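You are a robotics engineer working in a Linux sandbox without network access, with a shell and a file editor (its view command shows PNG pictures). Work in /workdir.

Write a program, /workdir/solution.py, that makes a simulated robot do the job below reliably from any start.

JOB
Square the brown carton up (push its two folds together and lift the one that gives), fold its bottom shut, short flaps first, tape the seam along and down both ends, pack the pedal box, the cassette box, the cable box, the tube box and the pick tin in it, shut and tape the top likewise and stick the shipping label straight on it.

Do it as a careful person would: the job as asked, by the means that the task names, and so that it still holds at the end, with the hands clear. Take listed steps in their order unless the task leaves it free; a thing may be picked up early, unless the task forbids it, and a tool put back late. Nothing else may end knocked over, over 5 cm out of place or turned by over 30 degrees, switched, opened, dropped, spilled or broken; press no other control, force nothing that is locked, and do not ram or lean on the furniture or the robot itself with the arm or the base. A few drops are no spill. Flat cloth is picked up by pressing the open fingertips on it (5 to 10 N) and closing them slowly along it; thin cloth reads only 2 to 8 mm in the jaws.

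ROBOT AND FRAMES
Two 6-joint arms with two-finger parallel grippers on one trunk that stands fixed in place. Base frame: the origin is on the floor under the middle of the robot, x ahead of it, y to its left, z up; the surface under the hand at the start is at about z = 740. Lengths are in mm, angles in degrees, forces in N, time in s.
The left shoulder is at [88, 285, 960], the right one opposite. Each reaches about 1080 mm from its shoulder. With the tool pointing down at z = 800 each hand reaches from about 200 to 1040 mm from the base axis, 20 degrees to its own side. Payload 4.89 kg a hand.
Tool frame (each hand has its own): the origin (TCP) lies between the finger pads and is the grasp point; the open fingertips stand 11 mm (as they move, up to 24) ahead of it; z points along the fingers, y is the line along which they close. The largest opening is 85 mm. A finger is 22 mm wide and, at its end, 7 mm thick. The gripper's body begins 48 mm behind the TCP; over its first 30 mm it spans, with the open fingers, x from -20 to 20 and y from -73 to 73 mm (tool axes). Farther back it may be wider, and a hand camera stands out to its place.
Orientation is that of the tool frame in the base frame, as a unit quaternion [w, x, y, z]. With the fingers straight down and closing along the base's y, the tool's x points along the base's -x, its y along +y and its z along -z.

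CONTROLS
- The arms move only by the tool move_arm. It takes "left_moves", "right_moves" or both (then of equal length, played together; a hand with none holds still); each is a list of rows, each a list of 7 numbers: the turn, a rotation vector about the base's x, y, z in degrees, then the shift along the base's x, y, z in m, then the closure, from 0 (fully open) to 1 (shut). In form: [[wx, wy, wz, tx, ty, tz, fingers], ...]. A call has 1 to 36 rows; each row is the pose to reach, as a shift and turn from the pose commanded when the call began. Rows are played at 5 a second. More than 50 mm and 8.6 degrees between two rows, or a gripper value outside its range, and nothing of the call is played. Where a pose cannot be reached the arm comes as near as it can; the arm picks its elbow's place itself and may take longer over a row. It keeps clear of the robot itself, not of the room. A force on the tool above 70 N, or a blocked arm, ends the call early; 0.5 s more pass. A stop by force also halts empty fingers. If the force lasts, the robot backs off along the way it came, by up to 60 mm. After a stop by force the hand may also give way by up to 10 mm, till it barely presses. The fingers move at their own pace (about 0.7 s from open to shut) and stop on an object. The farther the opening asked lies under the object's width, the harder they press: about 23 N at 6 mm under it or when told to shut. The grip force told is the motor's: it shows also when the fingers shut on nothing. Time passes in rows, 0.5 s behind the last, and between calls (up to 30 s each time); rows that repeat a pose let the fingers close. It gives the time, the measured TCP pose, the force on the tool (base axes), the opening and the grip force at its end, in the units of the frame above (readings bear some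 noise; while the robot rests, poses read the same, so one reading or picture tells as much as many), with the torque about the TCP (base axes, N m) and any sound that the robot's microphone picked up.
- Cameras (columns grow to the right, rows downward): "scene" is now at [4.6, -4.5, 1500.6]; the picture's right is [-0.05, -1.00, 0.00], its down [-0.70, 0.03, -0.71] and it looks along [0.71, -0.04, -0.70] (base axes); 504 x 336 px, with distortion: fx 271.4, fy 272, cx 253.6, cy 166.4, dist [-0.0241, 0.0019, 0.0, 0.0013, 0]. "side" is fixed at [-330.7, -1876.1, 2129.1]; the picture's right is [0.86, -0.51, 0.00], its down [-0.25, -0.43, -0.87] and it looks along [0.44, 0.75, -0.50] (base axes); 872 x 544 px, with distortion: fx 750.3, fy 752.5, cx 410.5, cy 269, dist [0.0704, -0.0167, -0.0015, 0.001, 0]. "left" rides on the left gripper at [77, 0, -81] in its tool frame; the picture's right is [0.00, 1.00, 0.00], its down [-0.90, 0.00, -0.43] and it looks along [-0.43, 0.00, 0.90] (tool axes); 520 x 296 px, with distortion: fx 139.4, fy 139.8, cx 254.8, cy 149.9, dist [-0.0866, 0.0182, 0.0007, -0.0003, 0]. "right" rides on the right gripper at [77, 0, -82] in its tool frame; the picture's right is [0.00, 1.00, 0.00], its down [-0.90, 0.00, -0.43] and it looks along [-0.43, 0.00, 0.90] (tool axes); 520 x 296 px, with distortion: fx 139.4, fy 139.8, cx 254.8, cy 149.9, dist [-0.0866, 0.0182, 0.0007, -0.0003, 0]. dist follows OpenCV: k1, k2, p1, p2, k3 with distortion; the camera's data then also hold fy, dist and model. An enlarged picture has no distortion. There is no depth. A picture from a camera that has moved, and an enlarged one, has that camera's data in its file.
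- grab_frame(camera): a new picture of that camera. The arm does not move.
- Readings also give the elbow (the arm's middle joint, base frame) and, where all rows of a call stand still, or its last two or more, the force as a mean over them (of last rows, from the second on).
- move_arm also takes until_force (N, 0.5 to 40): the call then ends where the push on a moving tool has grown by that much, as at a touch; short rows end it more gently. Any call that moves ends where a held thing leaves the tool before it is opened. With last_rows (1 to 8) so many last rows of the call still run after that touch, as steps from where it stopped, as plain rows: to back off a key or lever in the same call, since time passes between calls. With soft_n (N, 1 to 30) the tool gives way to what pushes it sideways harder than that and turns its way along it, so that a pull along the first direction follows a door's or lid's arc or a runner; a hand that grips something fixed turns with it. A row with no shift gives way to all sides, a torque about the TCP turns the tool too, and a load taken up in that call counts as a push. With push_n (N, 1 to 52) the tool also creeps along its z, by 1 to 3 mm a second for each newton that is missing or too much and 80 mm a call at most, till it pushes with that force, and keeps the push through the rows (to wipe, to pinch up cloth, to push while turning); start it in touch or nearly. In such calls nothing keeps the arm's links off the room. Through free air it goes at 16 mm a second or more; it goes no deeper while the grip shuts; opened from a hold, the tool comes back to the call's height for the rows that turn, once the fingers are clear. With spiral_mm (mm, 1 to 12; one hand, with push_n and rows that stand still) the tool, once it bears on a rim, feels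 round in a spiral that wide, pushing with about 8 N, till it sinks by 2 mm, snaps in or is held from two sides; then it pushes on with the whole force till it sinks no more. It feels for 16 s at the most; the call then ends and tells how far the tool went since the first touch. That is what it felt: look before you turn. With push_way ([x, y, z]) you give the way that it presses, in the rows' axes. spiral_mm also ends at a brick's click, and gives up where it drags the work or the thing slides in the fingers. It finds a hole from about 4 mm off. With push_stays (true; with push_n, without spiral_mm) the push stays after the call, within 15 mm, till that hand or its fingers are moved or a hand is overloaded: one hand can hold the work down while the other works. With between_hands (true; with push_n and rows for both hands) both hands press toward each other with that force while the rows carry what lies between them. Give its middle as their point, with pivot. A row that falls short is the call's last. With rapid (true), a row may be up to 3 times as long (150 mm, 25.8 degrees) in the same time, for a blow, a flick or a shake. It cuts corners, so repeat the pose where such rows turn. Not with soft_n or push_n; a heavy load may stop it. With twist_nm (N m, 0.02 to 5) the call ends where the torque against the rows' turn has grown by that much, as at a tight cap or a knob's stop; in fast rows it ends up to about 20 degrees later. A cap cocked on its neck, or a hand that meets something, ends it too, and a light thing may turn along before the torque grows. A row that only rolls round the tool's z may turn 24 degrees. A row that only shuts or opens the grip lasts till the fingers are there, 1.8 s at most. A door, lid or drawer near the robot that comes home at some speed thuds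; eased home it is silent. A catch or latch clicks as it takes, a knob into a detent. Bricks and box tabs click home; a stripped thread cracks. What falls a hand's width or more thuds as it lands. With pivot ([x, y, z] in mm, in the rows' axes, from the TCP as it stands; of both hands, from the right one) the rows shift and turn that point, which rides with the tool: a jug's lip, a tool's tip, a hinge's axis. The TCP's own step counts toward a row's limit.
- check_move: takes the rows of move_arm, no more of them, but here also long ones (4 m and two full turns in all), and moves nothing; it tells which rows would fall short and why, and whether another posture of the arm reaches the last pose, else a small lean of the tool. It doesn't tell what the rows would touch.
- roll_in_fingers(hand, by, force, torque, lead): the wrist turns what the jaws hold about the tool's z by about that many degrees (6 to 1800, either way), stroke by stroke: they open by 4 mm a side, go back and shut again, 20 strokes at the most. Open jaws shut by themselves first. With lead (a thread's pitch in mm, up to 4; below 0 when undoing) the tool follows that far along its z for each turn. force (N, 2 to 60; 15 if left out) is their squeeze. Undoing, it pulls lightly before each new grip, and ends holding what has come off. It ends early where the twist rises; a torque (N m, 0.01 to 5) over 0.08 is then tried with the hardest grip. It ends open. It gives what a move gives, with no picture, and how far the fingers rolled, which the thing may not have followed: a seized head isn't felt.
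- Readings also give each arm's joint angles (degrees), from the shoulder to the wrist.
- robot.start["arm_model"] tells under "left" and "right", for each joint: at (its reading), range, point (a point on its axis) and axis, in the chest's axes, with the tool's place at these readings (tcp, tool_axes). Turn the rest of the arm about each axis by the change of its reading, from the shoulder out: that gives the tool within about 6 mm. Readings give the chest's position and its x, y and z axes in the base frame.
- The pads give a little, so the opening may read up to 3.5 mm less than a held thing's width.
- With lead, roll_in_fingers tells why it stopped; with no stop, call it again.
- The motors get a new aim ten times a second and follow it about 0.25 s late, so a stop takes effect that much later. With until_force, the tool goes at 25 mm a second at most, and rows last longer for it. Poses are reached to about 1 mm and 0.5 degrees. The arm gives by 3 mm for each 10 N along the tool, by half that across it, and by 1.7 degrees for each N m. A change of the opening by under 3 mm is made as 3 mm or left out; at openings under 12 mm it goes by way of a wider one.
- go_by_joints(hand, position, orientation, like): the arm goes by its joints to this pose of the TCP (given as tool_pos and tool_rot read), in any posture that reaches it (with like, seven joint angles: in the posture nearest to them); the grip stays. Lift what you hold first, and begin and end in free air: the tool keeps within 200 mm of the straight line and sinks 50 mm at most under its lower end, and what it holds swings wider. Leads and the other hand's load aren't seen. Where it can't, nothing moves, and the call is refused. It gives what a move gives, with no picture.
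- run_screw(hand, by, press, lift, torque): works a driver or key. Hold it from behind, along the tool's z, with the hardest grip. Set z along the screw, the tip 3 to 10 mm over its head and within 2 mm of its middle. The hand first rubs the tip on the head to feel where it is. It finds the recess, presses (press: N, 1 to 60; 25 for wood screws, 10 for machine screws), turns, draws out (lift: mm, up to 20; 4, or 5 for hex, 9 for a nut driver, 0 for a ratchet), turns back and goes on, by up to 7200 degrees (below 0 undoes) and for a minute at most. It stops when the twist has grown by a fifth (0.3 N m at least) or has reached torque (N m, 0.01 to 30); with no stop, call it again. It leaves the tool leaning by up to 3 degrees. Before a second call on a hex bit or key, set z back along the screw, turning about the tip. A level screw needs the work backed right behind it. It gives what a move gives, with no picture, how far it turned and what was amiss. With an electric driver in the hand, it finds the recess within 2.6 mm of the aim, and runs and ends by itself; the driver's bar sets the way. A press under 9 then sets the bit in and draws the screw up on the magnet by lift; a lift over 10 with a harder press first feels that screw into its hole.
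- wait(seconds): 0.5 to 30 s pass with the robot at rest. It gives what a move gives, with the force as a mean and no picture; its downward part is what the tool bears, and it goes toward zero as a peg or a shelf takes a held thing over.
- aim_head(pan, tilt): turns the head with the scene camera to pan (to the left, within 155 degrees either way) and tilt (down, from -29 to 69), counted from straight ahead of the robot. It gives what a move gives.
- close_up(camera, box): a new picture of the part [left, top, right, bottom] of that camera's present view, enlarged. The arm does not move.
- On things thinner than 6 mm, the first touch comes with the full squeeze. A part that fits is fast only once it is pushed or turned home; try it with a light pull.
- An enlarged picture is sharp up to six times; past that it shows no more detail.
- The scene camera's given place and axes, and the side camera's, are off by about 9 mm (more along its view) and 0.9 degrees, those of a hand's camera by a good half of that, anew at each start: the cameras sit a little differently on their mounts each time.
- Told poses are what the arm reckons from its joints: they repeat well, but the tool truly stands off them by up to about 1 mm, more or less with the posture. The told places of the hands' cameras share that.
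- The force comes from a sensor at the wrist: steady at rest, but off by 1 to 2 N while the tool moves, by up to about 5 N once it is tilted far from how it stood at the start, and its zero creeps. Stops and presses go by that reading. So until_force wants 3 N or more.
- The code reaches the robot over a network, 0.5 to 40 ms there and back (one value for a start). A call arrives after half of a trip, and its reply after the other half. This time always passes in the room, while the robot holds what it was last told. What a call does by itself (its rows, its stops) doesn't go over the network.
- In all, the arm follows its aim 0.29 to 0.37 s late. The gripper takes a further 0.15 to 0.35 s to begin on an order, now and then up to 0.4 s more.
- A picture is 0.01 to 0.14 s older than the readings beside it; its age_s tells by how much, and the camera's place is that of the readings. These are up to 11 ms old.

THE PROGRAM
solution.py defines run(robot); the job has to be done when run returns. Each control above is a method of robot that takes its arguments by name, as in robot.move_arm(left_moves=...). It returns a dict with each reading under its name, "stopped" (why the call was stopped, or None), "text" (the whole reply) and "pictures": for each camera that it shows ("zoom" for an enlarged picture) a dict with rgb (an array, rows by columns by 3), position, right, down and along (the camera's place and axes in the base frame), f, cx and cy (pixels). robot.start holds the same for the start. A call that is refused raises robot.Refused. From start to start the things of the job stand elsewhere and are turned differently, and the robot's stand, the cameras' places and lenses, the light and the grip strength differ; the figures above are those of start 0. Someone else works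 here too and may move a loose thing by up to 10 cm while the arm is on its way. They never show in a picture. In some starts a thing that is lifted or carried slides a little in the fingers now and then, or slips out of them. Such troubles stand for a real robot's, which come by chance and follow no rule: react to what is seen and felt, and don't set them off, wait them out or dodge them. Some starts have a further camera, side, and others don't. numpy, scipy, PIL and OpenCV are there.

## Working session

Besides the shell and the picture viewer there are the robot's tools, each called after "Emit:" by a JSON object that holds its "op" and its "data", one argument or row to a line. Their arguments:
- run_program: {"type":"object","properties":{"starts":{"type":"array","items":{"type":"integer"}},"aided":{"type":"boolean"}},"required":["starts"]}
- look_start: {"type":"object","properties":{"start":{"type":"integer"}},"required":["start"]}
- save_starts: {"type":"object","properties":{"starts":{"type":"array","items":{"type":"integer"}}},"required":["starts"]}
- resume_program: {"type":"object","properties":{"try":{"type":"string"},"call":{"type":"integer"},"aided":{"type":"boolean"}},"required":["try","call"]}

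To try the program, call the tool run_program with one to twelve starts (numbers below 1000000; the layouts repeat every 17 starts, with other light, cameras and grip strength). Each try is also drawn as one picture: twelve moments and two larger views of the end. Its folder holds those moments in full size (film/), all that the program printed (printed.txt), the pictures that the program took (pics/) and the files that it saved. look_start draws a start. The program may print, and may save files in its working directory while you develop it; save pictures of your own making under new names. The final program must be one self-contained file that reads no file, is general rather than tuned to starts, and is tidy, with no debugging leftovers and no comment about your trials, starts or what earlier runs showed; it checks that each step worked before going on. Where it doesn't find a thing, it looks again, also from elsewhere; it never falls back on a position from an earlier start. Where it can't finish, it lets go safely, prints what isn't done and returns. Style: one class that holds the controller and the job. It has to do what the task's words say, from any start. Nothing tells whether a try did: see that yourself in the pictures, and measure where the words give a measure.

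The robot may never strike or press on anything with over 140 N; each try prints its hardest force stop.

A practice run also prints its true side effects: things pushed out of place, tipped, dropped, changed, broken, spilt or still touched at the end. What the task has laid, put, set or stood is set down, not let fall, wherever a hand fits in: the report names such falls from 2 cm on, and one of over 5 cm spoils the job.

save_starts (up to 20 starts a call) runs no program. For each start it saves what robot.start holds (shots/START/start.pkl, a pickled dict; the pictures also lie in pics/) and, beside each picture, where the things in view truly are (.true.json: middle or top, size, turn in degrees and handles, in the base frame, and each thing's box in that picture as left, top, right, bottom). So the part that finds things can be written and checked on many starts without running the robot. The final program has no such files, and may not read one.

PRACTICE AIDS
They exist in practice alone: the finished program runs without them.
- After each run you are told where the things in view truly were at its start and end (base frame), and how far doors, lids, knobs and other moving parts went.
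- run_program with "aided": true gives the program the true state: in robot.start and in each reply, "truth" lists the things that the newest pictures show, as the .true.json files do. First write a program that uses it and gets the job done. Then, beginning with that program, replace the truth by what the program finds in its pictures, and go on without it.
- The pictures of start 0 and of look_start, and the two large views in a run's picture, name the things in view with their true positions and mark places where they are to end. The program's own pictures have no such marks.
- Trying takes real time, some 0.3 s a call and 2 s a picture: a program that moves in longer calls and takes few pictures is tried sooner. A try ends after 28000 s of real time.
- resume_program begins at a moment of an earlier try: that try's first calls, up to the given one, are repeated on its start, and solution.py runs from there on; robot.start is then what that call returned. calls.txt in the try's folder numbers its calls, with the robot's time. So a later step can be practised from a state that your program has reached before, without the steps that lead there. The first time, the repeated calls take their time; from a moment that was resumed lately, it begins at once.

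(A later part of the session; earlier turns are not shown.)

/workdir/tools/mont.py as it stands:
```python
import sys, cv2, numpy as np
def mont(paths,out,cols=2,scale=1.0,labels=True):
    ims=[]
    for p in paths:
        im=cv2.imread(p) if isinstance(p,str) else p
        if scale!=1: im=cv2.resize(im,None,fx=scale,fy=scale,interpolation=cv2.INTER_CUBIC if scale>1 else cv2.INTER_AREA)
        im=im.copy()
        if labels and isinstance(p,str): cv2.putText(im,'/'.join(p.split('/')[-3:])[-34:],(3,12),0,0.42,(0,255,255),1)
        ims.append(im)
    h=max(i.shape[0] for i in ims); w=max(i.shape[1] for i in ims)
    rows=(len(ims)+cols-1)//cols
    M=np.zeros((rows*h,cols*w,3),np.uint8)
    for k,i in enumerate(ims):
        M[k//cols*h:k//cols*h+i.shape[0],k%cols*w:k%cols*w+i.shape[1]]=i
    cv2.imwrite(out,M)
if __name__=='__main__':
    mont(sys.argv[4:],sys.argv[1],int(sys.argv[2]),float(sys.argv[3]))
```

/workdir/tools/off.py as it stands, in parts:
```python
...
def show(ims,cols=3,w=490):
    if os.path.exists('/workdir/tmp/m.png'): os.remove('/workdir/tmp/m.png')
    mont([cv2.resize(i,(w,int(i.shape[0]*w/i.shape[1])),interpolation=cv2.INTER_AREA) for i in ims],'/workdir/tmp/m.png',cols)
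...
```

```bash
cd /workdir && cat dev.py; ls runs/113_start123 | head -20; grep -n "GUN\|HANDLE\|HUB\|ROLL" src/1_head.py | head -60
```

```text
import time, pickle, traceback
import packer
from packer import *
np.set_printoptions(precision=1, suppress=True, linewidth=220)
def fmt(v):
    if isinstance(v,(float,np.floating)): return f'{v:.2f}' if abs(v)<2 else f'{v:.1f}'
    if isinstance(v,Place): return f'({v.p[0]:.0f},{v.p[1]:.0f},{v.yaw:.1f})'
    if isinstance(v,(tuple,list)): return '('+' '.join(fmt(x) for x in v)+')'
    return str(v)
class Dev(CartonPacker):
    verbose=False
    def __init__(s, robot):
        s.T={}; s.n=0; s.t0=time.time(); s.collect(robot.start); s.fmax=0; super().__init__(robot)
    def collect(s,r):
        for t in r.get('truth') or []: s.T[t['name'].replace('brown carton ','')]=dict(t,stamp=s.n)
    def call(s,control,**a):
        s.n+=1; r=super().call(control,**a); s.collect(r)
        side='left hand' in (r.get('stopped') or '') and 'left the tool' in r['stopped'] and LEFT not in s.loads
        if r.get('stopped') and 'by as much as was asked' not in r['stopped'] and not side: print(f'[{s.n}] STOP',r['stopped'][:150])
        if control=='move_arm' and 'short' in r['text']: print(f'[{s.n}] SHORT',[l[:200] for l in r['text'].split('\n') if 'short' in l])
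        h=[l for l in r['text'].split('\n') if 'heard' in l and l.replace('rip','').strip(' ,')!='heard:']
        if h: s.log(h[0][:80])
        if r.get('stopped') and 'left the tool' in r['stopped'] and s.loads and not side:
            s.log('SLIP',[l.name for l in s.loads.values()],[s.pose(k).p for k in s.loads],'since',r['t']-s.gripped)
        if not s.loads and 't' in r: s.gripped=r['t']
        if s.trace and control=='move_arm': s.snap()
        return r
    trace=None
    def snap(s):
        cam,p,span=s.trace; n=s.n; s.T0=dict(s.T); v=s.look(cam,p,span); cv2.imwrite(f'tr_{n:03d}.png',v.rgb[...,::-1].clip(0,255)); s.n=n
        new={k:t for k,t in s.T.items() if t['stamp']>n}
        t=new.get('inside'); fl=' '.join(f"{k.replace(' flap','').replace('bottom','b').replace('top','t')}={t['now']:.0f}" for k,t in sorted(new.items()) if 'flap' in k and abs(t['now'])>3)
        s.log('F',s.force(LEFT),s.force(RIGHT),t and (vec(*t['top'][:2]),t['yaw']),fl)
        for t in new.values(): t['stamp']=n
    def note(s,*a):
        line=' '.join([f"[{s.n}] t={s.state['t']:.0f}",*map(fmt,a)])
        print(line,file=open('notes.txt','a'))
        if s.verbose and a[0]!='glance': print(line)
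    def log(s,*a): print(f"[{s.n}] t={s.state['t']:.0f}",*map(fmt,a))
    def true(s,k,key='centre'): return vec(*s.T[k][key])-Z*s.table
    def true_flat(s):
        t=s.T['inside']; return Place(vec(*t['top'][:2],0)+rot(Z,t['yaw']+90)@vec(45,-75,0),t['yaw']+90)
    def true_gun(s):
        t=s.T['red tape gun']; return Place(vec(*t['handles'][0])-Z*s.table,t['yaw'])
    def glance(s,name,*a,**k):
        sight=s.sights[name]; fits=[]
        def spy(view,p):
            f=sight.spot(view,p); fits.append(f); return f
        s.sights[name]=sight._replace(spot=spy)
        try: r=super().glance(name,*a,**k)
        finally: s.sights[name]=sight
        s.note('glance',name,*([fits[-1].place,fits[-1].fit] if fits[-1] else []))
        s.misses+=r is None
        if (r is None and s.misses<6 and not (name==LABEL and s.level)) or (name in s.watch): s.log('see' if r else 'MISS',name,*([fits[-1].place,fits[-1].fit] if fits[-1] else []))
        return r
    watch=(); misses=0
    def play(s,first=0,last=99):
        for k,(name,step) in enumerate(s.steps()):
            if first<=k<=last:
                try: step()
                except Exception:
                    s.log('FAILED',k,traceback.format_exc()[-500:]); return False
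                s.note('DONE',k,name,f'real {time.time()-s.t0:.0f}',*([s.wall()] if s.T else []))
                pickle.dump({a:getattr(s,a,None) for a in KEEP},open(f'state{k}.pkl','wb'))
        s.log('ALL DONE'); return True
    def push_folds(s,flat,*a):
        if s.T: s.note('flat err',err(flat,s.true_flat()))
        return super().push_folds(flat,*a)
    def check_grip_on_gun(s):
        g=super().check_grip_on_gun(); s.note('gun grip',s.first_hub,g.p-gun_grip().p,angle_between(g,gun_grip())); return g
    def inspect(s,point,*a):
        old=dict(s.boxes); super().inspect(point,*a)
        for k,b in s.boxes.items():
            if b is not old.get(k): s.note('inspect',k,b.p,b.size,rotvec(b.R))
    def drift(s,place):
        seen=s.glance(CARTON)
        return seen and ((seen.p-place.p)@rot(Z,place.yaw),seen.yaw-place.yaw)
    def calibrate(s):
        super().calibrate(); s.note('mounts',np.concatenate(list(s.mounts.values())))
    def wall(s):
        k=max(('left wall','right wall','back wall'),key=lambda k:s.T.get(k,{'stamp':-1})['stamp']); t=s.T.get(k)
        return t and ('wall',t['now'] if k!='back wall' else 180-t['now'])
    def restore(s,run,k):
        for a,v in pickle.load(open(f'/workdir/runs/{run}/state{k}.pkl','rb')).items(): setattr(s,a,v)
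KEEP='boxes table aim lenses gains mounts places level height hold work_spot turning_spot gun_home'.split()
def err(a,b,period=360): return f"({(a.p-b.p)[0]:.1f},{(a.p-b.p)[1]:.1f},{wrap(a.yaw-b.yaw,period):.1f})"

class Dropper(Dev):
    """emulates slips: drops[name]=share of the way from the tray to the entry (>1: on the way down)"""
    drops={}
    def stow(s,item,grasp):
        if item.name in s.drops:
            share=s.drops.pop(item.name); _,box,goal=best_slot(grasp,[b for b in s.boxes.values() if abs(b.p[0])<78 and abs(b.p[1])<114])
            a=s.aim[LEFT]; e=placed(s.places[CARTON],raised(goal,OVER_FLAPS+grasp.grip.p[2]))._replace(opening=a.opening)
            s.loads.pop(LEFT); way=[between(a,e,k) for k in np.linspace(0,1,12)[1:]]+[e]*3
            k=int(share*11); way=[w._replace(opening=OPEN if i>=k-2 else a.opening) for i,w in enumerate(way)]
            s.go(LEFT,*way); raise RuntimeError('emulated drop of '+item.name)
        super().stow(item,grasp)
    def inspect(s,point,*a):
        n=s.n; super().inspect(point,*a); c=s.places[CARTON]; S=getattr(s,'S',[]); s.S=S; truth={}
        for it in ITEMS:
            t=s.T.get(it.name)
            if t and t['stamp']>n:
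                truth[it.name]=tr=((vec(*t['centre'])-Z*s.table-c.p)@rot(Z,c.yaw),t['size'],round(wrap(t['yaw']-c.yaw,180)),t['tilt'])
                s.note('   true',it.name,*tr)
        S.append((s.n,c,truth)); pickle.dump(S,open('inspections.pkl','wb'))
    def packing(s,items=ITEMS):
        for item in items:
            try: s.attempt(s.pack_item,item,iter([s.pick]+4*[s.retrieve]),tries=4)
            except RuntimeError as e: s.log('FAILED',item.name,e); s.release(LEFT); continue
            b=s.boxes[item.name]; s.log('packed',item.name,b.p,b.size)
calls.txt
film
film.png
pics
printed.txt
solution.py
22:FLAT, CARTON, GUN, LABEL = "flat carton", "carton", "tape gun", "label"
43:GUN_LEVEL = 29.0
44:GUN_HUB, GUN_ROLLER = np.array([123.0, 27.0, 28.0]), np.array([233.0, -33.0, 0.0])
45:GUN_ROLL, GUN_HANDLE = np.array([129.0, 27.0, 0.0]), ((128, 19, 29), (9, 0, 0))
46:GUN_PLATE = np.array([(54, -18, -28), (54, 37, -28), (160, 37, -28), (238, -33, -28), (230, -41, -28)])
263:    return Pose(GUN_HUB + rot(Y, -pitch) @ (vec(45 - x, 0, 2 - z) - GUN_HUB), rot(Y, -48 - pitch) @ down(180))
313:    return Pose(vec(0, y, z) + axes @ (grip.p - GUN_ROLLER), axes @ grip.R)
565:    tools = [at(places[GUN], block((310, 130, 60), (94, 17, 0))), at(places[LABEL], block(FEEDER_SIZE, -Z * 37))]
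659:        grip = middle_of(view, handle, GUN_LEVEL)
660:        ahead = middle_of(view, hub, GUN_LEVEL + GUN_HUB[2]) - grip
661:        if abs(np.hypot(*ahead[:2]) - np.hypot(*GUN_HUB[:2])) < 30:
662:            starts.append(Place(grip, heading_of(ahead) - heading_of(GUN_HUB)))
665:    solids, found = [GUN_HUB + ring(35), block((133, 19, 28), (8, -1, 0))], []
678:                          for solid in (block(*GUN_HANDLE), GUN_ROLL + ring(35) + Z * 24 * side, GUN_PLATE))
684:    patches = [[(middle_of(view, patch, GUN_LEVEL), patch) for patch in red_patches(view)] for view in views]
685:    hull = np.vstack([block(*GUN_HANDLE), GUN_PLATE, *(GUN_ROLL + ring(53) + Z * z for z in (-25, 25))])
690:        spread = on_level(views[-1], np.argwhere(handle)[:, ::-1], GUN_LEVEL) - middle
715:        points = GUN_HUB + offset[:3] + ring(35) @ rot(Y, offset[3]).T
```

```bash
cd /workdir && cat src/2_robot.py
```

```text
class CartonPacker:
    """The controller of both arms, and the job. Whatever goes wrong is raised as a RuntimeError."""

    def __init__(self, robot):
        self.robot, self.state, self.heard = robot, robot.start, ""
        self.table = 740.0
        self.aim = {hand: self.pose(hand) for hand in SIDE}
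        self.loads, self.hold, self.fallen = {}, None, set()
        self.lenses, self.gains = {}, {}
        self.mounts = {camera: np.zeros(6) for camera in (SCENE, LEFT, RIGHT)}
        self.boxes = {}  # the items as seen from above, in the carton's frame
        self.places, self.work_spot, self.turning_spot = {}, None, None
        self.gun_home, self.first_hub, self.tape_cut = None, None, False
        self.level, self.height = 0.0, 0.0  # of the standing carton: its walls' middle and their top
        self.sights = {item.name: Sight(lambda view, _, item=item: spot_item(without_tools(view, self.places), item),
                                        300, 0.72, LEFT, 450) for item in ITEMS}
        self.sights.update({
            LABEL: Sight(lambda view, _: spot_block(view, "white", LABEL_SIZE, LABEL_LEVEL), 340, 0.75, RIGHT, -450),
            GUN: Sight(lambda view, _: spot_gun(view, self.places.get(GUN)), 560, 0.6, RIGHT, -300),
            FLAT: Sight(spot_flat_carton, 620, 0.4, RIGHT, 0),
            CARTON: Sight(self.spot_carton, 560, 0.5, RIGHT, 0)})

    # -------------------------------------------------------------------------------------- motion

    def call(self, control, **arguments):
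        try:
            reply = getattr(self.robot, control)(**arguments)
        except self.robot.Refused as refusal:
            raise RuntimeError(f"{control} was refused: {refusal}") from refusal
        if "left_tool_pos" in reply:
            self.state = reply
        self.heard += " ".join(row for row in reply["text"].splitlines() if "heard" in row)
        return reply

    def pose(self, hand):
        w, x, y, z = self.state[hand + "_tool_rot"]
        return Pose(vec(*self.state[hand + "_tool_pos"]) - Z * self.table,
                    Rotation.from_quat([x, y, z, w]).as_matrix(), self.state[hand + "_grip_width"])

    def force(self, hand):
        return vec(*self.state[hand + "_wrist_force"])

    def settle(self, *hands):
        """Count the next moves from where the hands are."""
        for hand in hands:
            self.aim[hand] = self.pose(hand)._replace(opening=self.aim[hand].opening)

    def rows(self, hand, poses):
        p, R, _ = self.aim[hand]
        return [[*rotvec(pose.R @ R.T).tolist(), *((pose.p - p) / 1000).tolist(),
                 float(np.clip(1 - pose.opening / OPEN, 0, 1))] for pose in poses]

    def move(self, left=(), right=(), frame=None, step=45.0, turn=8.0, **guard):
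        """Take the hands through their way points, pair by pair. False if a guarded move met something."""
        ways = {hand: [placed(frame, pose) for pose in way] for hand, way in ((LEFT, left), (RIGHT, right)) if way}
        paths = {hand: [self.aim[hand]] for hand in ways}
        for index in range(max(map(len, ways.values()))):
            legs = {hand: (paths[hand][-1], completed(way[min(index, len(way) - 1)], paths[hand][-1]))
                    for hand, way in ways.items()}
            count = int(np.ceil(max(max(distance(*leg) / step, angle_between(*leg) / turn, 1)
                                    for leg in legs.values()) - 1e-6))
            for hand, leg in legs.items():
                paths[hand] += [between(*leg, (row + 1) / count) for row in range(count)]
        for first in range(1, max(map(len, paths.values())), 36):
            stopped = self.send({hand: path[first:first + 36] for hand, path in paths.items()}, guard)
            self.check_loads(stopped or "")
            if stopped and "left the tool" in stopped:
                # Fingers that only rested on something have come off it.
                row = first + int(re.search(r"row (\d+)", stopped)[1]) - 1
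                return self.move(**{hand: path[row:] for hand, path in paths.items()}, step=step, turn=turn, **guard)
            if stopped and guard:
                return False
            if stopped:
                raise RuntimeError(stopped)
        return True

    def send(self, paths, guard):
        """One call of move_arm; gives why it was stopped, if it was."""
        rows = {hand + "_moves": self.rows(hand, path) for hand, path in paths.items()}
        stopped = self.call("move_arm", **rows, **guard)["stopped"]
        self.aim.update({hand: path[-1] for hand, path in paths.items()})
        if stopped:
            # A stop also relaxes a resting hand that presses on something.
            resting = {hand: self.aim[hand] for hand in SIDE.keys() - paths}
            self.settle(LEFT, RIGHT)
            for hand, aim in resting.items():
                if distance(self.aim[hand], aim) > 3:
                    self.call("move_arm", **{hand + "_moves": self.rows(hand, [aim])})
                    self.aim[hand] = aim
        if any(distance(self.pose(hand), self.aim[hand]) > 15 or angle_between(self.pose(hand), self.aim[hand]) > 6
               for hand in paths):
            self.settle(*paths)
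            raise RuntimeError("a pose is out of reach")
        return stopped

    def check_loads(self, stopped):
        for hand in list(self.loads):
            told = "left the tool" in stopped and f"{hand} hand" in stopped
            if told or self.pose(hand).opening < self.aim[hand].opening + 2:
                self.fallen.add(self.loads[hand].name)
                raise RuntimeError(f"the {self.loads.pop(hand).name} slipped out of the fingers")

    def in_reach(self, hand, way):
        return "every row is in reach" in self.call("check_move", **{hand + "_moves": self.rows(hand, way)})["text"]

    def go(self, hand, *way, **options):
        return self.move(**{hand: way}, **options)

    def off(self, hand, shift):
        """The hand's present aim, shifted."""
        return shifted(self.aim[hand], shift)

    def grip(self, opening, *hands):
        self.move(**{hand: [Pose(opening=opening)] * 4 for hand in hands})

    def let_go(self, hand, opening):
        self.loads.pop(hand, None)
        self.grip(opening, hand)

    def bear(self, hand, direction, force, unloaded, stiffness, travel):
        """Shift the hand along a direction until it pushes with about that force; gives the shift."""
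        shift = 0.0
        for _ in range(4):
            missing = force - (unloaded - self.force(hand)) @ direction
            change = np.clip(shift + missing / stiffness, -travel, travel) - shift
            if abs(missing) < 0.15 * force or abs(change) < 0.3:
                break
            self.go(hand, self.off(hand, direction * change), Pose())
            shift += change
        return shift

    def park(self, *hands):
        """Up, as far as the arms reach, and out of the scene camera's way."""
        with suppress(RuntimeError):
            self.move(**{hand: [self.off(hand, Z * np.clip(TRAVEL - 40 - self.aim[hand].p[2], 0, 80))]
                         for hand in hands})
        ways = {}
        for hand in hands:
            (p, R, _), roll = self.aim[hand], self.state[hand + "_joint angles"][-1]
            unwinding = [Pose(R=R @ rot(Z, -roll / 2))] if abs(roll) > 130 else []
            ways[hand] = [Pose(reachable(hand, p, max(p[2], TRAVEL - 40), R)), *unwinding,
                          Pose(vec(600, 560 * SIDE[hand], TRAVEL + 30), down()), Pose()]
        self.move(**ways)
        self.settle(*hands)

    def put_back(self, hand):
        """Set what the hand carries down where it was taken from."""
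        rest, up = self.loads[hand].rest, self.off(hand, Z * np.clip(TRAVEL + 100 - self.aim[hand].p[2], 0, 130))
        self.go(hand, up, Pose(reachable(hand, rest.p, max(up.p[2], TRAVEL + 30))), Pose(rest.p + Z * 160, rest.R))
        self.lower_load(hand)

    def lower_load(self, hand):
        rest = self.loads[hand].rest
        if self.go(hand, Pose(rest.p + Z * 40), step=20, until_force=12):
            self.go(hand, Pose(rest.p - Z * 15), step=5, until_force=4)
        self.let_go(hand, rest.opening)
        self.go(hand, self.off(hand, Z * 100))

    def withdraw(self, hand):
        with suppress(RuntimeError):
            if hand in self.loads:
                self.put_back(hand)
        with suppress(RuntimeError):
            self.park(hand)

    def release(self, *hands):
        """Set down whatever these hands hold, and take them clear."""
        if self.hold:
            apart, self.hold = rot(Z, self.hold.yaw) @ Y, None
            self.move(**{hand: [self.off(hand, -Z * 35)] for hand in SIDE}, step=8, until_force=6)
            self.move(**{hand: [self.off(hand, apart * 30 * SIDE[hand])] for hand in SIDE}, step=6)
        for hand in sorted(hands, key=lambda hand: -self.aim[hand].p[2]):
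            if hand not in self.loads:
                self.grip(min(OPEN, self.pose(hand).opening + 16), hand)
            self.withdraw(hand)
            if hand in self.loads:
                self.withdraw(hand)

    def attempt(self, step, *arguments, tries=3, hands=(LEFT, RIGHT)):
        """Do a step; if it fails, take the hands clear and do it again."""
        for _ in range(tries - 1):
            try:
                return step(*arguments)
            except RuntimeError as trouble:
                print(f"Trying again: {trouble}.")
                self.release(*hands)
        return step(*arguments)

    # ------------------------------------------------------------------------------------- looking

    def view_of(self, picture):
        return View(picture["rgb"].astype(np.float32), vec(*picture["position"]) - Z * self.table,
                    np.column_stack([picture[axis] for axis in ("right", "down", "along")]),
                    picture["f"], vec(picture["cx"], picture["cy"]))

    def look(self, camera, point, span):
        """A close-up about so wide around a point, in balanced colours."""
        if camera != SCENE or camera not in self.lenses:
            self.lenses[camera] = self.view_of(self.call("grab_frame", camera=camera)["pictures"][camera])
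        whole = remounted(self.lenses[camera], self.mounts[camera])
        size = vec(*whole.rgb.shape[1::-1])
        half = size / 2 * min(1.0, whole.f * span / max(1.0, (point - whole.origin) @ whole.axes[:, 2]) / size[0])
        middle = np.clip(project(whole, point), half, size - half)
        box = [round(edge) for edge in (*(middle - half), *(middle + half))]
        view = self.view_of(self.call("close_up", camera=camera, box=box)["pictures"]["zoom"])
        wood = view.rgb[coloured(view.rgb, "wood")]
        if camera not in self.gains and len(wood) > 5000:
            self.gains[camera] = (WOOD / np.median(wood, 0)).astype(np.float32)
        return remounted(view._replace(rgb=view.rgb * self.gains.get(camera, 1)), self.mounts[camera])

    def glance(self, name, camera=SCENE, point=None, width=0):
        """One look for a thing, by default where it was last; its place or None."""
        spot, span, least_fit, _, _ = self.sights[name]
        point = self.places[name].p if point is None else point
        found = spot(self.look(camera, point, max(width, span)), point)
        if found and width > span:
            found = spot(self.look(camera, found.place.p, span), found.place.p)
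        return found.place if found and found.fit > least_fit else None

    def find(self, name):
        """Look for a thing where it was last, then all over the table, then with a hand's camera."""
        _, _, _, hand, first = self.sights[name]
        last = [self.places[name].p] if name in self.places else []
        points = last + search_areas(first)
        looks = [(SCENE, point, 0) for point in last] + [(SCENE, point, 700) for point in points]
        for camera, point, width in looks + [(hand, point, 700) for point in points[:4]]:
            if camera == hand:
                self.park(hand)
                self.go(hand, Pose(reachable(hand, point, TRAVEL + 30), opening=OPEN), Pose())
            place = self.glance(name, camera, point, width)
            if place:
                self.places[name] = place
                return place
        raise RuntimeError(f"the {name} is nowhere to be seen")

    def recheck(self, name):
        """A look past the hands; gives the thing's known place, unless it is seen to have moved."""
        seen = self.glance(name)
        if seen and not same_place(seen, self.places[name]):
            self.places[name] = seen
        return self.places[name]

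    def approach(self, name, hover, *hands):
        """Bring hands near a thing that has just been found, anew if it is moved meanwhile; gives its place."""
        for _ in range(4):
            place = self.places[name]
            hover(place)
            seen = self.glance(name)
            if seen and same_place(seen, place):
                return place
            self.park(*hands)
            if same_place(self.find(name), place):
                hover(self.places[name])
                return self.places[name]
        raise RuntimeError(f"the {name} does not stay in its place")

    def spot_carton(self, view, point):
        """The erected carton, as high as it stands now."""
        near = Place(vec(*point[:2], self.height / 2), self.places[CARTON].yaw)
        size = (2 * HALF_WIDTH, 2 * HALF_LENGTH, self.height)
        found = spot_box(view, near, size, 24, 6)
        if found.fit < 0.75:
            elsewhere = spot_box(view, near, size, 114, 30)
            found = elsewhere if elsewhere.fit > found.fit + 0.1 else found
        return found._replace(place=Place(vec(*found.place.p[:2], 0), found.place.yaw))

    def survey(self):
        """Get the cameras and the table's height right."""
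        self.park(LEFT, RIGHT)
        self.call("aim_head", pan=0, tilt=46)
        self.look(SCENE, MIDDLE, 900)
        self.find(GUN)
        self.calibrate()
        if abs(self.feel_table()) > 3:
            self.calibrate()

    def feel_table(self):
        """Correct the table's height by a light touch beside the flat carton; gives the correction."""
        carton, (room, _, edge) = self.find(FLAT), self.map_table()
        spots = at(carton, outline(FLAT_HALF_WIDTH + 40, FLAT_HALF_LENGTH + 40, 10))
        stretch = np.min([np.linalg.norm(spots - shoulder, axis=1) for shoulder in SHOULDER.values()], 0)
        spots = spots[(spots[:, 0] > edge + 30) & (stretch < 860)]
        spot = spots[np.argmax(np.minimum(room(spots), 90) - np.linalg.norm(spots - MIDDLE, axis=1) / 3)]
        hand = LEFT if spot[1] > 0 else RIGHT
        self.go(hand, tips_at(reachable(hand, spot, 200), down()), tips_at(spot + Z * 60, down()), Pose())
        unloaded = self.force(hand)
        if self.go(hand, tips_at(spot - Z * 40, down()), step=10, until_force=4):
            raise RuntimeError("the table was not felt")
        self.bear(hand, -Z, 5, unloaded, 1.5, 8)
        correction = self.pose(hand).p[2] - tip_reach(SHUT)
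        self.park(hand)
        self.table += correction
        self.settle(LEFT, RIGHT)
        self.lenses.clear()
        return correction

    def map_table(self):
        """How far points are from all things but the carton, and from the tall ones; the table's front edge."""
        gun, label = self.find(GUN), self.find(LABEL)
        discs = [(at(gun, (x, 0, 0)), 14) for x in range(-55, 80, 15)]
        discs += [(at(gun, GUN_HUB), 55), (at(gun, GUN_ROLLER), 20), (label.p, 85)]
        view = self.look(SCENE, MIDDLE, 1100)
        tall = np.any([coloured(view.rgb, colour) for colour in COLOURS], 0)
        return (room_around(view, tall | coloured(view.rgb, "white"), discs), room_around(view, tall, discs),
                front_edge(view))

    def landmarks(self):
        """Printed level patches for each hand's camera, as the scene camera sees them."""
        label = self.find(LABEL)
        return {LEFT: [(shifted(self.find(item.name), Z * item.size[2] / 2), vec(*item.size[:2]) / 2 - 3)
                       for item in ITEMS],
                RIGHT: [(Place(at(label, (x, 0, 0)), label.yaw), vec(30, 40)) for x in (-35, 35)]}

    def calibrate(self):
        """Find how the cameras sit on their mounts, by comparing their views of the same print."""
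        self.mounts = {camera: np.zeros(6) for camera in self.mounts}
        marks, spans = self.landmarks(), {LEFT: 400, RIGHT: 300}
        middles = {hand: np.mean([patch.p for patch, _ in marks[hand]], 0) for hand in SIDE}
        anchors = {hand: self.look(SCENE, middles[hand], spans[hand]) for hand in SIDE}
        views = {hand: [] for hand in SIDE}
        for yaw, height, aside in ((-90, 220, 60), (0, 170, 0), (90, 120, -30)):
            self.move(**{hand: [Pose(reachable(hand, middle - down(yaw) @ vec(50, aside, 0), middle[2] + height),
                                     down(yaw), OPEN), Pose()] for hand, middle in middles.items()})
            for hand in SIDE:
                views[hand].append(self.look(hand, middles[hand], spans[hand] * (height + 100) / 280))
        self.park(LEFT, RIGHT)
        again = self.landmarks()
        if any(distance(old[0], new[0]) > 6 for hand in SIDE for old, new in zip(marks[hand], again[hand])):
            raise RuntimeError("something was moved while the cameras were compared")
        mounts = mount_errors(marks, anchors, views)
        if not mounts:
            raise RuntimeError("the cameras do not agree")
        self.mounts = mounts
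```

```bash
cd /workdir && sed -n 1,135p src/3_job.py; sed -n 755,790p src/3_job.py; grep -n "def poking" -A8 src/1_head.py
```

```text
    # --------------------------------------------------------------------------- squaring it up

    def plan_squaring(self):
        """Where to square the carton up, and two functions of a place: its room to spare, and how crowded it is."""
        room, tall_room, edge = self.map_table()
        rim = outline(FLAT_HALF_WIDTH, FLAT_HALF_LENGTH, 20)

        def spare(place):
            return min(room(at(place, rim)).min(), room(at(place, ENDS * BESIDE_FOLD + X * ALONG_FOLD)).min() - 19)

        def cost(state):
            place = Place(vec(*state[:2], 0), state[2])
            folds, walls = at(place, ENDS * FLAT_HALF_LENGTH), at(place, ENDS * HALF_LENGTH - X * 30)
            return (2 * cramped(spare(place), 14) + cramped(tall_room(folds), 75) + cramped(tall_room(walls), 90)
                    + 5 * cramped(folds[:, 0], edge + 70) + 5 * cramped(state[0], edge + 95)
                    + np.sum(((state - vec(705, 0, 0)) / vec(7, 9, 2)) ** 2))

        def crowding(place):
            return 20 * cramped(room(at(place, rim)), 12) + cramped(place.p[0], edge + 100)

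        x, y, yaw = min(product(range(660, 781, 10), range(-100, 101, 5), range(-20, 21, 5)), key=cost)
        return Place(vec(x, y, 0), yaw), spare, crowding

    def plan_standing(self):
        """Choose where the erected carton is turned over, and where it is worked on."""
        room, tall_room, edge = self.map_table()

        def cost(middle, hands, needed, give):
            return (cramped(room(middle), 155) + cramped(tall_room(middle + hands), needed)
                    + cramped(middle[0], edge + 100) + np.sum(((middle - (705, -15, 0)) / (4, give, 1)) ** 2))

        walls = np.vstack([ENDS @ rot(Z, yaw).T * HALF_LENGTH for yaw in (0, 25, WORK_YAW)])
        spots = [vec(x, y, 0) for x, y in product(range(670, 716, 5), range(-50, 71, 5))]
        self.turning_spot = min(spots, key=lambda spot: cost(spot, outline(65, 160, 30), 45, 12))
        self.work_spot = Place(min((spot for spot in spots if spot[1] <= 10),
                                   key=lambda spot: cost(spot, walls, 80, 3)), WORK_YAW)

    def slide_flat_carton(self, goal, spare, crowding):
        """Slide and turn the flat carton under two fingertips, stroke by stroke."""
        def on_top(place, hand, height):
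            point = at(Place(place.p, place.yaw - skew), (0, 105 * SIDE[hand], height))
            return touching(point, -Z, rot(X, -15 * SIDE[hand]) @ down())

        for _ in range(8):
            start = self.find(FLAT)
            has_room = spare(start) > min(3, spare(goal) - 6)
            if has_room and distance(start, goal) < 13 and abs(wrap(start.yaw - goal.yaw)) < 5:
                return
            stroke = sliding_route(start, goal, crowding)[:8]
            skew = (stroke[-1].yaw + start.yaw) / 2
            self.move(**{hand: [Pose(reachable(hand, on_top(start, hand, 0).p, 220), opening=SHUT),
                                on_top(start, hand, 45), Pose()] for hand in SIDE})
            if same_place(self.recheck(FLAT), start):
                unloaded = {hand: self.force(hand) for hand in SIDE}
                self.move(**{hand: [on_top(start, hand, 10), Pose()] for hand in SIDE}, step=12)
                heights = {hand: 10 - self.bear(hand, -Z, 7, unloaded[hand], 2.5, 6) for hand in SIDE}
                self.move(**{hand: [on_top(place, hand, heights[hand]) for place in stroke] for hand in SIDE}, step=15)
                self.places[FLAT] = stroke[-1]
            self.park(LEFT, RIGHT)
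        raise RuntimeError("the flat carton does not slide into place")

    def push_folds(self, flat, firmness):
        """Push the folds together until the right one rises, and follow it up."""
        if not self.move([on_fold(LEFT, BESIDE_FOLD, 7)], [on_fold(RIGHT, BESIDE_FOLD, 7)], flat, 20, until_force=7):
            raise RuntimeError("the fingers do not get down beside the folds")
        self.move([on_fold(LEFT, y, 4) for y in (BESIDE_FOLD, FLAT_HALF_LENGTH - 2)],
                  [on_fold(RIGHT, y, 7) for y in (BESIDE_FOLD, FLAT_HALF_LENGTH - 2)], flat, step=4)
        left, right = [], []
        for angle, squeeze in ((8, 4 + firmness), (16, 8 + firmness), (26, 4), (35, 2), (45, 1.5), (55, 1), (65, 0),
                               (75, 0), (90, 0)):
            y, lean = FLAT_HALF_LENGTH - 74 * (1 - cos(angle)) - squeeze, np.interp(angle, (45, 85), (15, 40))
            left.append(on_fold(LEFT, y, 4 + 14 * (sin(lean) - sin(15)), lean))
            right.append(on_fold(RIGHT, y, 2 + 148 * sin(angle), np.interp(angle, (35, 90), (15, 60))))
        if not self.move(left, right, flat, step=10, until_force=32):
            raise RuntimeError("the folds do not give")

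    def take_by_end_walls(self, flat):
        """Change to a hold on both end walls without letting the carton fold up again."""
        self.hold = Hold(*flat.p[:2], flat.yaw, LYING, LOW_PITCH, 115)
        outward = rot(Z, flat.yaw) @ Y
        self.go(LEFT, self.off(LEFT, outward * 15 + Z * 40), step=20)
        near, *nearer = (on_end_wall(LEFT, LYING, LOW_PITCH, gap) for gap in (136, 124, 115))
        self.go(LEFT, shifted(near, Z * 10)._replace(opening=SHUT), *nearer, frame=flat, step=20)
        middle, high = vec(0, -116, LYING), vec(ALONG_FOLD, 0, 60)
        first, upright = on_fold(RIGHT, 0, 0, 60), on_end_wall(RIGHT, LYING, 0, 0)
        corner = rot(Y, LOW_PITCH) @ X * 42
        way = [touching(middle + high, Y, between(first, upright, share).R) for share in np.linspace(0, 1, 13)]
        way += [touching(middle + high + (corner - high) * share, Y, rot(Y, LOW_PITCH * share) @ upright.R)
                for share in np.linspace(0, 1, 9)[1:]]
        way += [touching(middle + corner * (1 - share), Y, rot(Y, LOW_PITCH) @ upright.R, OPEN * share)
                for share in np.linspace(0, 1, 7)[1:]]
        self.go(RIGHT, *way, frame=flat, step=8, turn=8.5)
        self.carry(gap=110)

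    def open_carton(self, firmness):
        """From the flat carton to a square one that lies on its side between the hands."""
        goal, spare, crowding = self.plan_squaring()
        if spare(goal) < 8 and not self.gun_home:
            self.turn_gun(lambda place: shifted(place, -Y * 28))
            goal, spare, crowding = self.plan_squaring()
        self.plan_standing()
        self.slide_flat_carton(goal, spare, crowding)
        flat = self.approach(FLAT, lambda place: self.move(frame=place, **{
            hand: [on_fold(hand, BESIDE_FOLD, z) for z in (150, 60, 60)] for hand in SIDE}), LEFT, RIGHT)
        if distance(flat, goal) > 20:
            raise RuntimeError("the flat carton has been moved")
        self.push_folds(flat, next(firmness))
        self.take_by_end_walls(flat)
        lying = shifted(flat, Z * LYING)
        size = (2 * FLAT_HALF_WIDTH, 2 * HALF_LENGTH, 2 * HALF_WIDTH)
        found = spot_box(self.look(SCENE, lying.p, 560), lying, size, 12, 3)
        if found.fit < 0.35 or self.squeeze() < 2:
            self.carry(gap=170, step=8)
            raise RuntimeError("the carton did not open")

    def overfold(self, angle):
        """Shear the held carton past square, so that its creases spring back to square."""
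        shears = np.linspace(0, angle, 9)
        self.move(step=12, **{hand: [self.off(hand, vec(sin(shear) * across, (cos(shear) - 1) * 110 * SIDE[hand], 0))
                                     for shear in (*shears[1:], *shears[-2::-1])]
                              for hand, across in ((LEFT, 70), (RIGHT, -150))})

    def square_up(self):
        """From the flat carton to a square one that stands bottom up."""
        self.attempt(self.open_carton, iter((0, 2, 3, 1)), tries=4)
        self.tip_over(157)
        self.overfold(52)
        self.set_down(BOTTOM_UP)
        self.level, self.height = BOTTOM_UP, BOTTOM_UP + HINGE + 2
        self.bring_to_work()

    # ------------------------------------------------------------- the carton between the hands

    def carry(self, step=20, **changes):
            raise RuntimeError("the label does not lie flat and straight on the carton")

    # ------------------------------------------------------------------------------------ the job

    def steps(self):
        return [("look the table over", lambda: self.attempt(self.survey)),
                ("square the carton up", self.square_up),
                ("fold the bottom shut", lambda: self.attempt(self.shut, 0)),
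                ("tape the bottom", self.tape),
                ("turn the carton upright", self.turn_upright),
                ("pack the five things", self.pack),
                ("fold the top shut", lambda: self.attempt(self.shut, 40)),
                ("tape the top", self.tape),
                ("stick the label on", self.stick_label)]

    def work(self):
        steps = self.steps()
        for index, (_, step) in enumerate(steps):
            try:
                step()
            except Exception as trouble:
                print(f"Giving up: {trouble}. Not done: {'; '.join(name for name, _ in steps[index:])}.")
                with suppress(RuntimeError):
                    self.release(LEFT, RIGHT)
                return
        print("The carton is packed, taped and labelled.")


def run(robot):
    CartonPacker(robot).work()
279:def poking(point):
280-    """The right hand's shut fingers on a point, leaning away from the arm as far as it needs to reach there."""
281-    outward = (point - SHOULDER[RIGHT]) * vec(1, 1, 0)
282-    lean = np.interp(np.linalg.norm(outward), (800, 1050), (0, 45))
283-    return touching(point, -Z, rot(Z, heading_of(outward)) @ rot(Y, -lean) @ down(90))
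284-
285-
286-def swinging_way(gun, goal, lean, facing):
287-    """Poses that take the fallen gun by its handle's end, so that it hangs nose down, and lay it down upright."""
```

```bash
cd /workdir && python3 - <<'E'
import sys; sys.path.insert(0,'tools')
from off import *
ims=[]
d='runs/113_start123/pics/'
for n in (69,72,78,85,91,98,104,111,117,136,142,148):
    im=cv2.imread(glob.glob(d+f'{n:03d}_*.png')[0]); cv2.putText(im,str(n),(4,30),0,1,(255,255,0),2); ims.append(cv2.resize(im,(370,250)))
d='runs/113_start131/pics/'
print([os.path.basename(f)[:-4] for f in sorted(glob.glob(d+'*.png'))][45:90])
show(ims,4,370)
E
sed -n 50,135p runs/113_start131/calls.txt | awk '{printf "%s:%s:%s ", $1,$2,substr($4,1,5)}'
```

```text
['060_scene', '061_zoom', '062_zoom', '063_zoom', '064_zoom', '065_zoom', '066_zoom', '067_zoom', '070_zoom', '083_zoom', '086_zoom', '099_zoom', '101_zoom', '112_zoom', '113_zoom', '114_zoom', '115_zoom', '116_zoom', '117_zoom', '118_zoom', '120_zoom', '131_zoom', '132_zoom', '133_zoom', '134_zoom', '135_zoom', '136_zoom', '137_zoom', '139_zoom', '150_zoom', '170_zoom', '171_zoom', '173_zoom', '178_zoom', '182_zoom', '194_zoom', '195_zoom', '198_zoom', '206_zoom', '208_zoom', '213_right', '214_zoom', '216_right', '217_zoom', '245_right']
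50:28.8:move_ 51:32.3:move_ 52:33.3:move_ 53:34.4:move_ 54:38.0:move_ 55:38.1:grab_ 56:38.1:close 57:38.2:close 58:38.2:close 59:38.7:close 60:38.8:close 61:38.8:close 62:38.9:close 63:43.2:move_ 64:43.2:close 65:44.9:move_ 66:45.9:move_ 67:47.0:move_ 68:48.0:move_ 69:49.1:move_ 70:50.1:move_ 71:51.2:move_ 72:53.6:move_ 73:54.7:move_ 74:58.6:move_ 75:58.6:close 76:62.7:move_ 77:62.7:close 78:64.3:move_ 79:65.4:move_ 80:66.5:move_ 81:67.5:move_ 82:68.6:move_ 83:69.6:move_ 84:70.7:move_ 85:71.9:move_ 86:73.0:move_ 87:76.8:move_ 88:76.9:close 89:80.3:move_ 90:80.3:close 91:83.1:move_ 92:85.2:move_ 93:86.2:move_ 94:89.7:move_ 95:91.5:move_ 96:92.6:move_ 97:96.0:move_ 98:96.1:close 99:96.1:close 100:96.2:close 101:96.7:close 102:96.8:close 103:96.8:close 104:96.9:close 105:100.6:move_ 106:100.6:close 107:103.5:move_ 108:105.4:move_ 109:106.5:move_ 110:109.9:move_ 111:111.8:move_ 112:112.8:move_ 113:116.3:move_ 114:116.3:close 115:116.4:close 116:116.4:close 117:116.9:close 118:117.0:close 119:117.0:close 120:117.1:close 121:120.6:move_ 122:120.6:close 123:123.6:move_ 124:124.8:move_ 125:131.8:move_ 126:133.1:move_ 127:137.3:move_ 128:143.8:move_ 129:144.6:move_ 130:144.7:close 131:146.2:move_ 132:149.4:move_ 133:156.5:move_ 134:157.6:move_ 135:158.6:move_ 
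```

View /workdir/tmp/m.png

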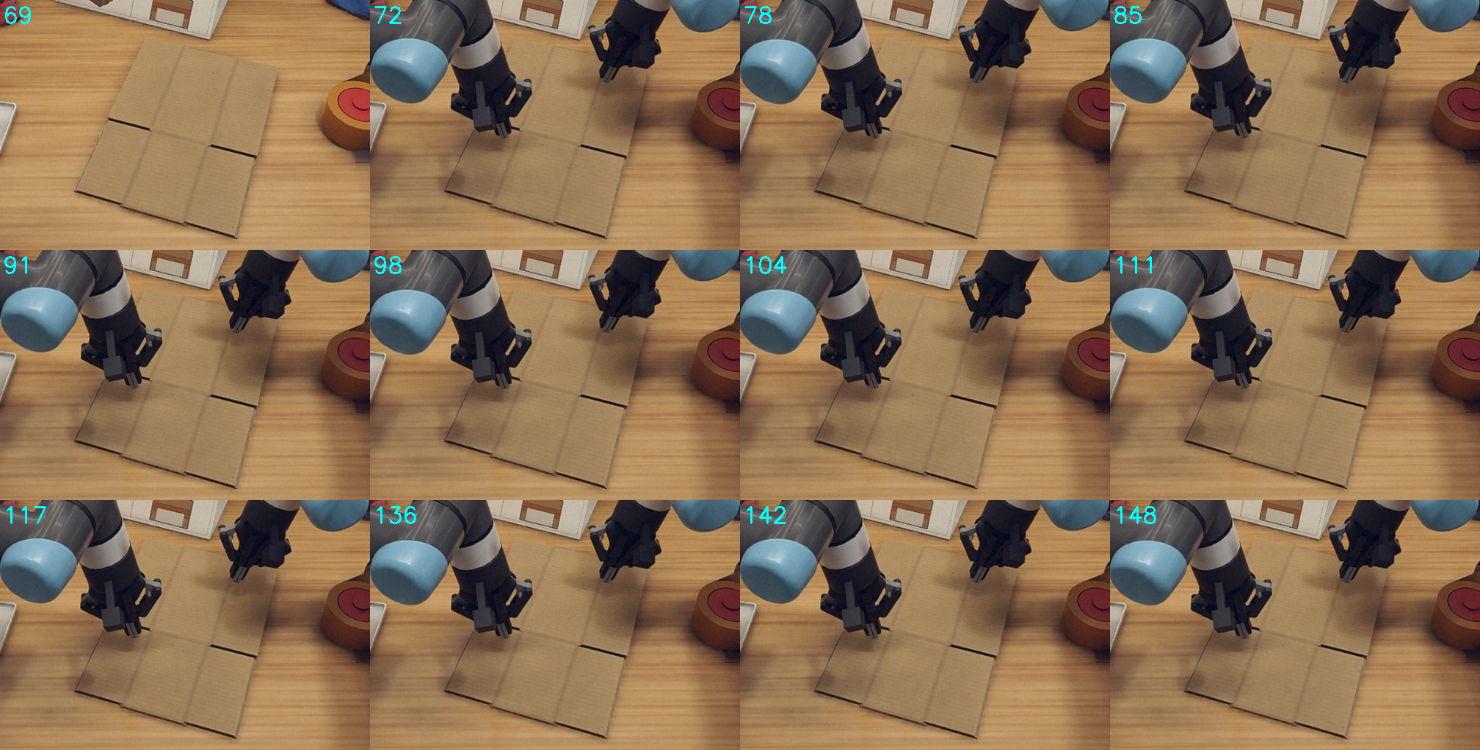

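```bash
cd /workdir && grep -n "def spot_flat_carton" -B32 -A45 src/1_head.py; grep -n "def same_place" -A4 src/1_head.py; grep -n "def on_fold" -A10 src/1_head.py; grep -n "BESIDE_FOLD\|ALONG_FOLD\|FLAT_HALF" src/1_head.py | head; ls tools
```

```text
694-            return Box(state[:3], rot(Z, state[3]) @ rot(Y, state[4]) @ rot(X, state[5]), None)
695-
696-        def overlap(state):
697-            gun = gun_at(state)
698-            shapes, lowest = [red_of_gun(view, gun) for view in views], gun.p[2] + np.min(hull @ gun.R[2])
699-            shares = sorted(np.count_nonzero(shape & mask) / (1 + np.count_nonzero(shape & free | mask))
700-                            for shape, mask, free in zip(shapes, masks, seen))
701-            return np.average(shares, weights=(0.3, 1, 1, 1)) - min(abs(lowest), 20) / 250
702-
703-        starts = [vec(*middle, heading + turn, 0, roll) for turn, roll in product((0, 180), range(0, 360, 90))]
704-        rough = [climb(overlap, start, (10, 10, 10, 8, 8, 20), 0) for start in sorted(starts, key=overlap)[-4:]]
705-        state, fit = climb(overlap, max(rough, key=lambda result: result[1])[0], (4, 4, 4, 3, 3, 8), 2)
706-        found.append(Found(gun_at(state), fit))
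707-    return max(found, key=lambda one: one.fit, default=None)
708-
709-
710-def hub_offset(view, hand):
711-    """How far the held gun's hub is shifted and pitched from its due place, by the dark groove round it."""
712-    dark, grip = grooves(view.rgb[..., 0]).clip(0, 0.4), gun_grip()
713-
714-    def along_groove(image, offset):
715-        points = GUN_HUB + offset[:3] + ring(35) @ rot(Y, offset[3]).T
716-        return sample(view, image, hand.p + (points - grip.p) @ grip.R @ hand.R.T)
717-
718-    soft, sharp = blur(dark, 2.5), blur(dark, 0.8)
719-    starts = sorted((vec(*shift, 0) for shift in product(range(-30, 70, 3), (-5, 0, 5), range(-60, 25, 3))),
720-                    key=lambda offset: -along_groove(soft, offset).mean())
721-    offset, _ = max((climb(lambda trial: along_groove(sharp, trial).mean(), start, (2, 2, 2, 2))
722-                     for start in starts[:16]), key=lambda result: result[1])
723-    return offset if np.mean(along_groove(sharp, offset) > 0.08) > 0.85 else None
724-
725-
726:def spot_flat_carton(view, around):
727-    """The flat carton: by its outline, as card is paler in colour than wood, then more exactly by its two slots.
728-
729-    Its y points to the side of these slots in its upper layer, and its bottom flaps to its -x.
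730-    """
731-    level, spacing = 11.0, 4.0
732-    red, green, blue = np.moveaxis(np.log(blur(view.rgb, 1.0) + 4), -1, 0)
733-    pallor = 2 * (green - red) + blue - green
734-    brown = morph(coloured(view.rgb, "wood"), cv2.MORPH_OPEN, 5)
735-    weight = brown.astype(np.float32)
736-    pallor = np.where(brown, pallor - blur(pallor * weight, 30) / (blur(weight, 30) + 1e-3), 0).clip(-0.1, 0.1)
737-    rim = outline(FLAT_HALF_WIDTH, FLAT_HALF_LENGTH, spacing)
738-    outward = np.sign(rim) * (np.abs(rim) >= (FLAT_HALF_WIDTH, FLAT_HALF_LENGTH, 1))
739-
740-    points = vec(*around[:2], level) + grid(460, 460, spacing)
741-    plan, best = blur(sample(view, pallor, points), 1.2), (-np.inf, None)
742-    for yaw in range(0, 180, 3):
743-        kernel = np.zeros((125, 125), np.float32)
744-        for sign in (1, -1):
745-            cells = np.round((rim - outward * 9 * sign) @ rot(Z, yaw).T / spacing).astype(int) + 62
746-            np.add.at(kernel, (cells[:, 0], cells[:, 1]), sign)
747-        response = cv2.filter2D(plan, -1, kernel, borderType=cv2.BORDER_CONSTANT)[60:-60, 60:-60]
748-        if response.max() > best[0]:
749-            best = response.max(), (*points[60:-60, 60:-60].reshape(-1, 3)[response.argmax()][:2], yaw)
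750-    pallor[~brown] = -0.1
751-
752-    def on_card(image, state, spots):
753-        return sample(view, image, at(Place(vec(*state[:2], level), state[2]), spots))
754-
755-    def contrast(state, width):
756-        return np.mean([on_card(pallor, state, rim - outward * gap) - on_card(pallor, state, rim + outward * gap)
757-                        for gap in range(1, width, 2)], 0)
758-
759-    def fit(state):
760-        steps = contrast(state, 12) > 0.03
761-        return min(steps[(outward @ side) > 0].mean() for side in (X, Y, -X, -Y))
762-
763-    rough, _ = climb(lambda trial: contrast(trial, 6).sum(), best[1], (3, 3, 1.5))
764-    dark = grooves(view.rgb.mean(2))
765-    slots = np.vstack([grid(30, 8, 1) + vec(x, SLOT_PLACE, 0) for x in (-88, 88)])
766-    depths = [on_card(dark, rough + Z * flip, slots).max(1).mean() for flip in (0, 180)]
767-
768-    dark, through = blur(dark.clip(0, 0.3), 1.0), line((-150, SLOT_PLACE, -2), (150, SLOT_PLACE, -2), 2)
769-    in_slot = np.sign(FLAP / 2 - np.abs(np.abs(through[:, 0]) - FLAT_HALF_WIDTH + FLAP / 2))
770-    exact, _ = climb(lambda trial: on_card(dark, trial, through) @ in_slot, rough + Z * 180 * np.argmax(depths),
771-                     (4, 2, 1))
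149:def same_place(a, b):
150-    return distance(a, b) < 7 and abs(wrap(a.yaw - b.yaw, 180)) < 4
151-
152-
153-def reachable(hand, point, height, R=np.eye(3)):
216:def on_fold(hand, y, z, lean=15.0):
217-    """Shut fingers that lean outward, with their inner edge at a fold of the flat carton."""
218-    side = SIDE[hand]
219-    return tips_at(vec(ALONG_FOLD, side * y, z), rot(X, -side * lean) @ down(), SHUT, (0, -7 * side))
220-
221-
222-def on_end_wall(hand, level, pitch, gap):
223-    """Open fingertips on an end wall; at pitch 0 the hand comes from above, at -90 from the robot."""
224-    R = rot(Y, pitch) @ rot(X, -30 * SIDE[hand]) @ down(-90 * SIDE[hand])
225-    return tips_at(vec(0, SIDE[hand] * gap, level), R, OPEN, (-11, 0))
226-
33:FLAT_HALF_LENGTH, FLAT_HALF_WIDTH, SLOT_PLACE = 184.0, 126.0, 36.0
34:ALONG_FOLD, BESIDE_FOLD = 18.0, FLAT_HALF_LENGTH + 6  # where the fingers come down to push its folds
219:    return tips_at(vec(ALONG_FOLD, side * y, z), rot(X, -side * lean) @ down(), SHUT, (0, -7 * side))
737:    rim = outline(FLAT_HALF_WIDTH, FLAT_HALF_LENGTH, spacing)
738:    outward = np.sign(rim) * (np.abs(rim) >= (FLAT_HALF_WIDTH, FLAT_HALF_LENGTH, 1))
769:    in_slot = np.sign(FLAP / 2 - np.abs(np.abs(through[:, 0]) - FLAT_HALF_WIDTH + FLAP / 2))
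build.sh
dry.py
ed.py
gunfit.py
insp.py
inspset.py
last.sh
layouts.py
mont.py
off.py
sig.py
verify.py
```

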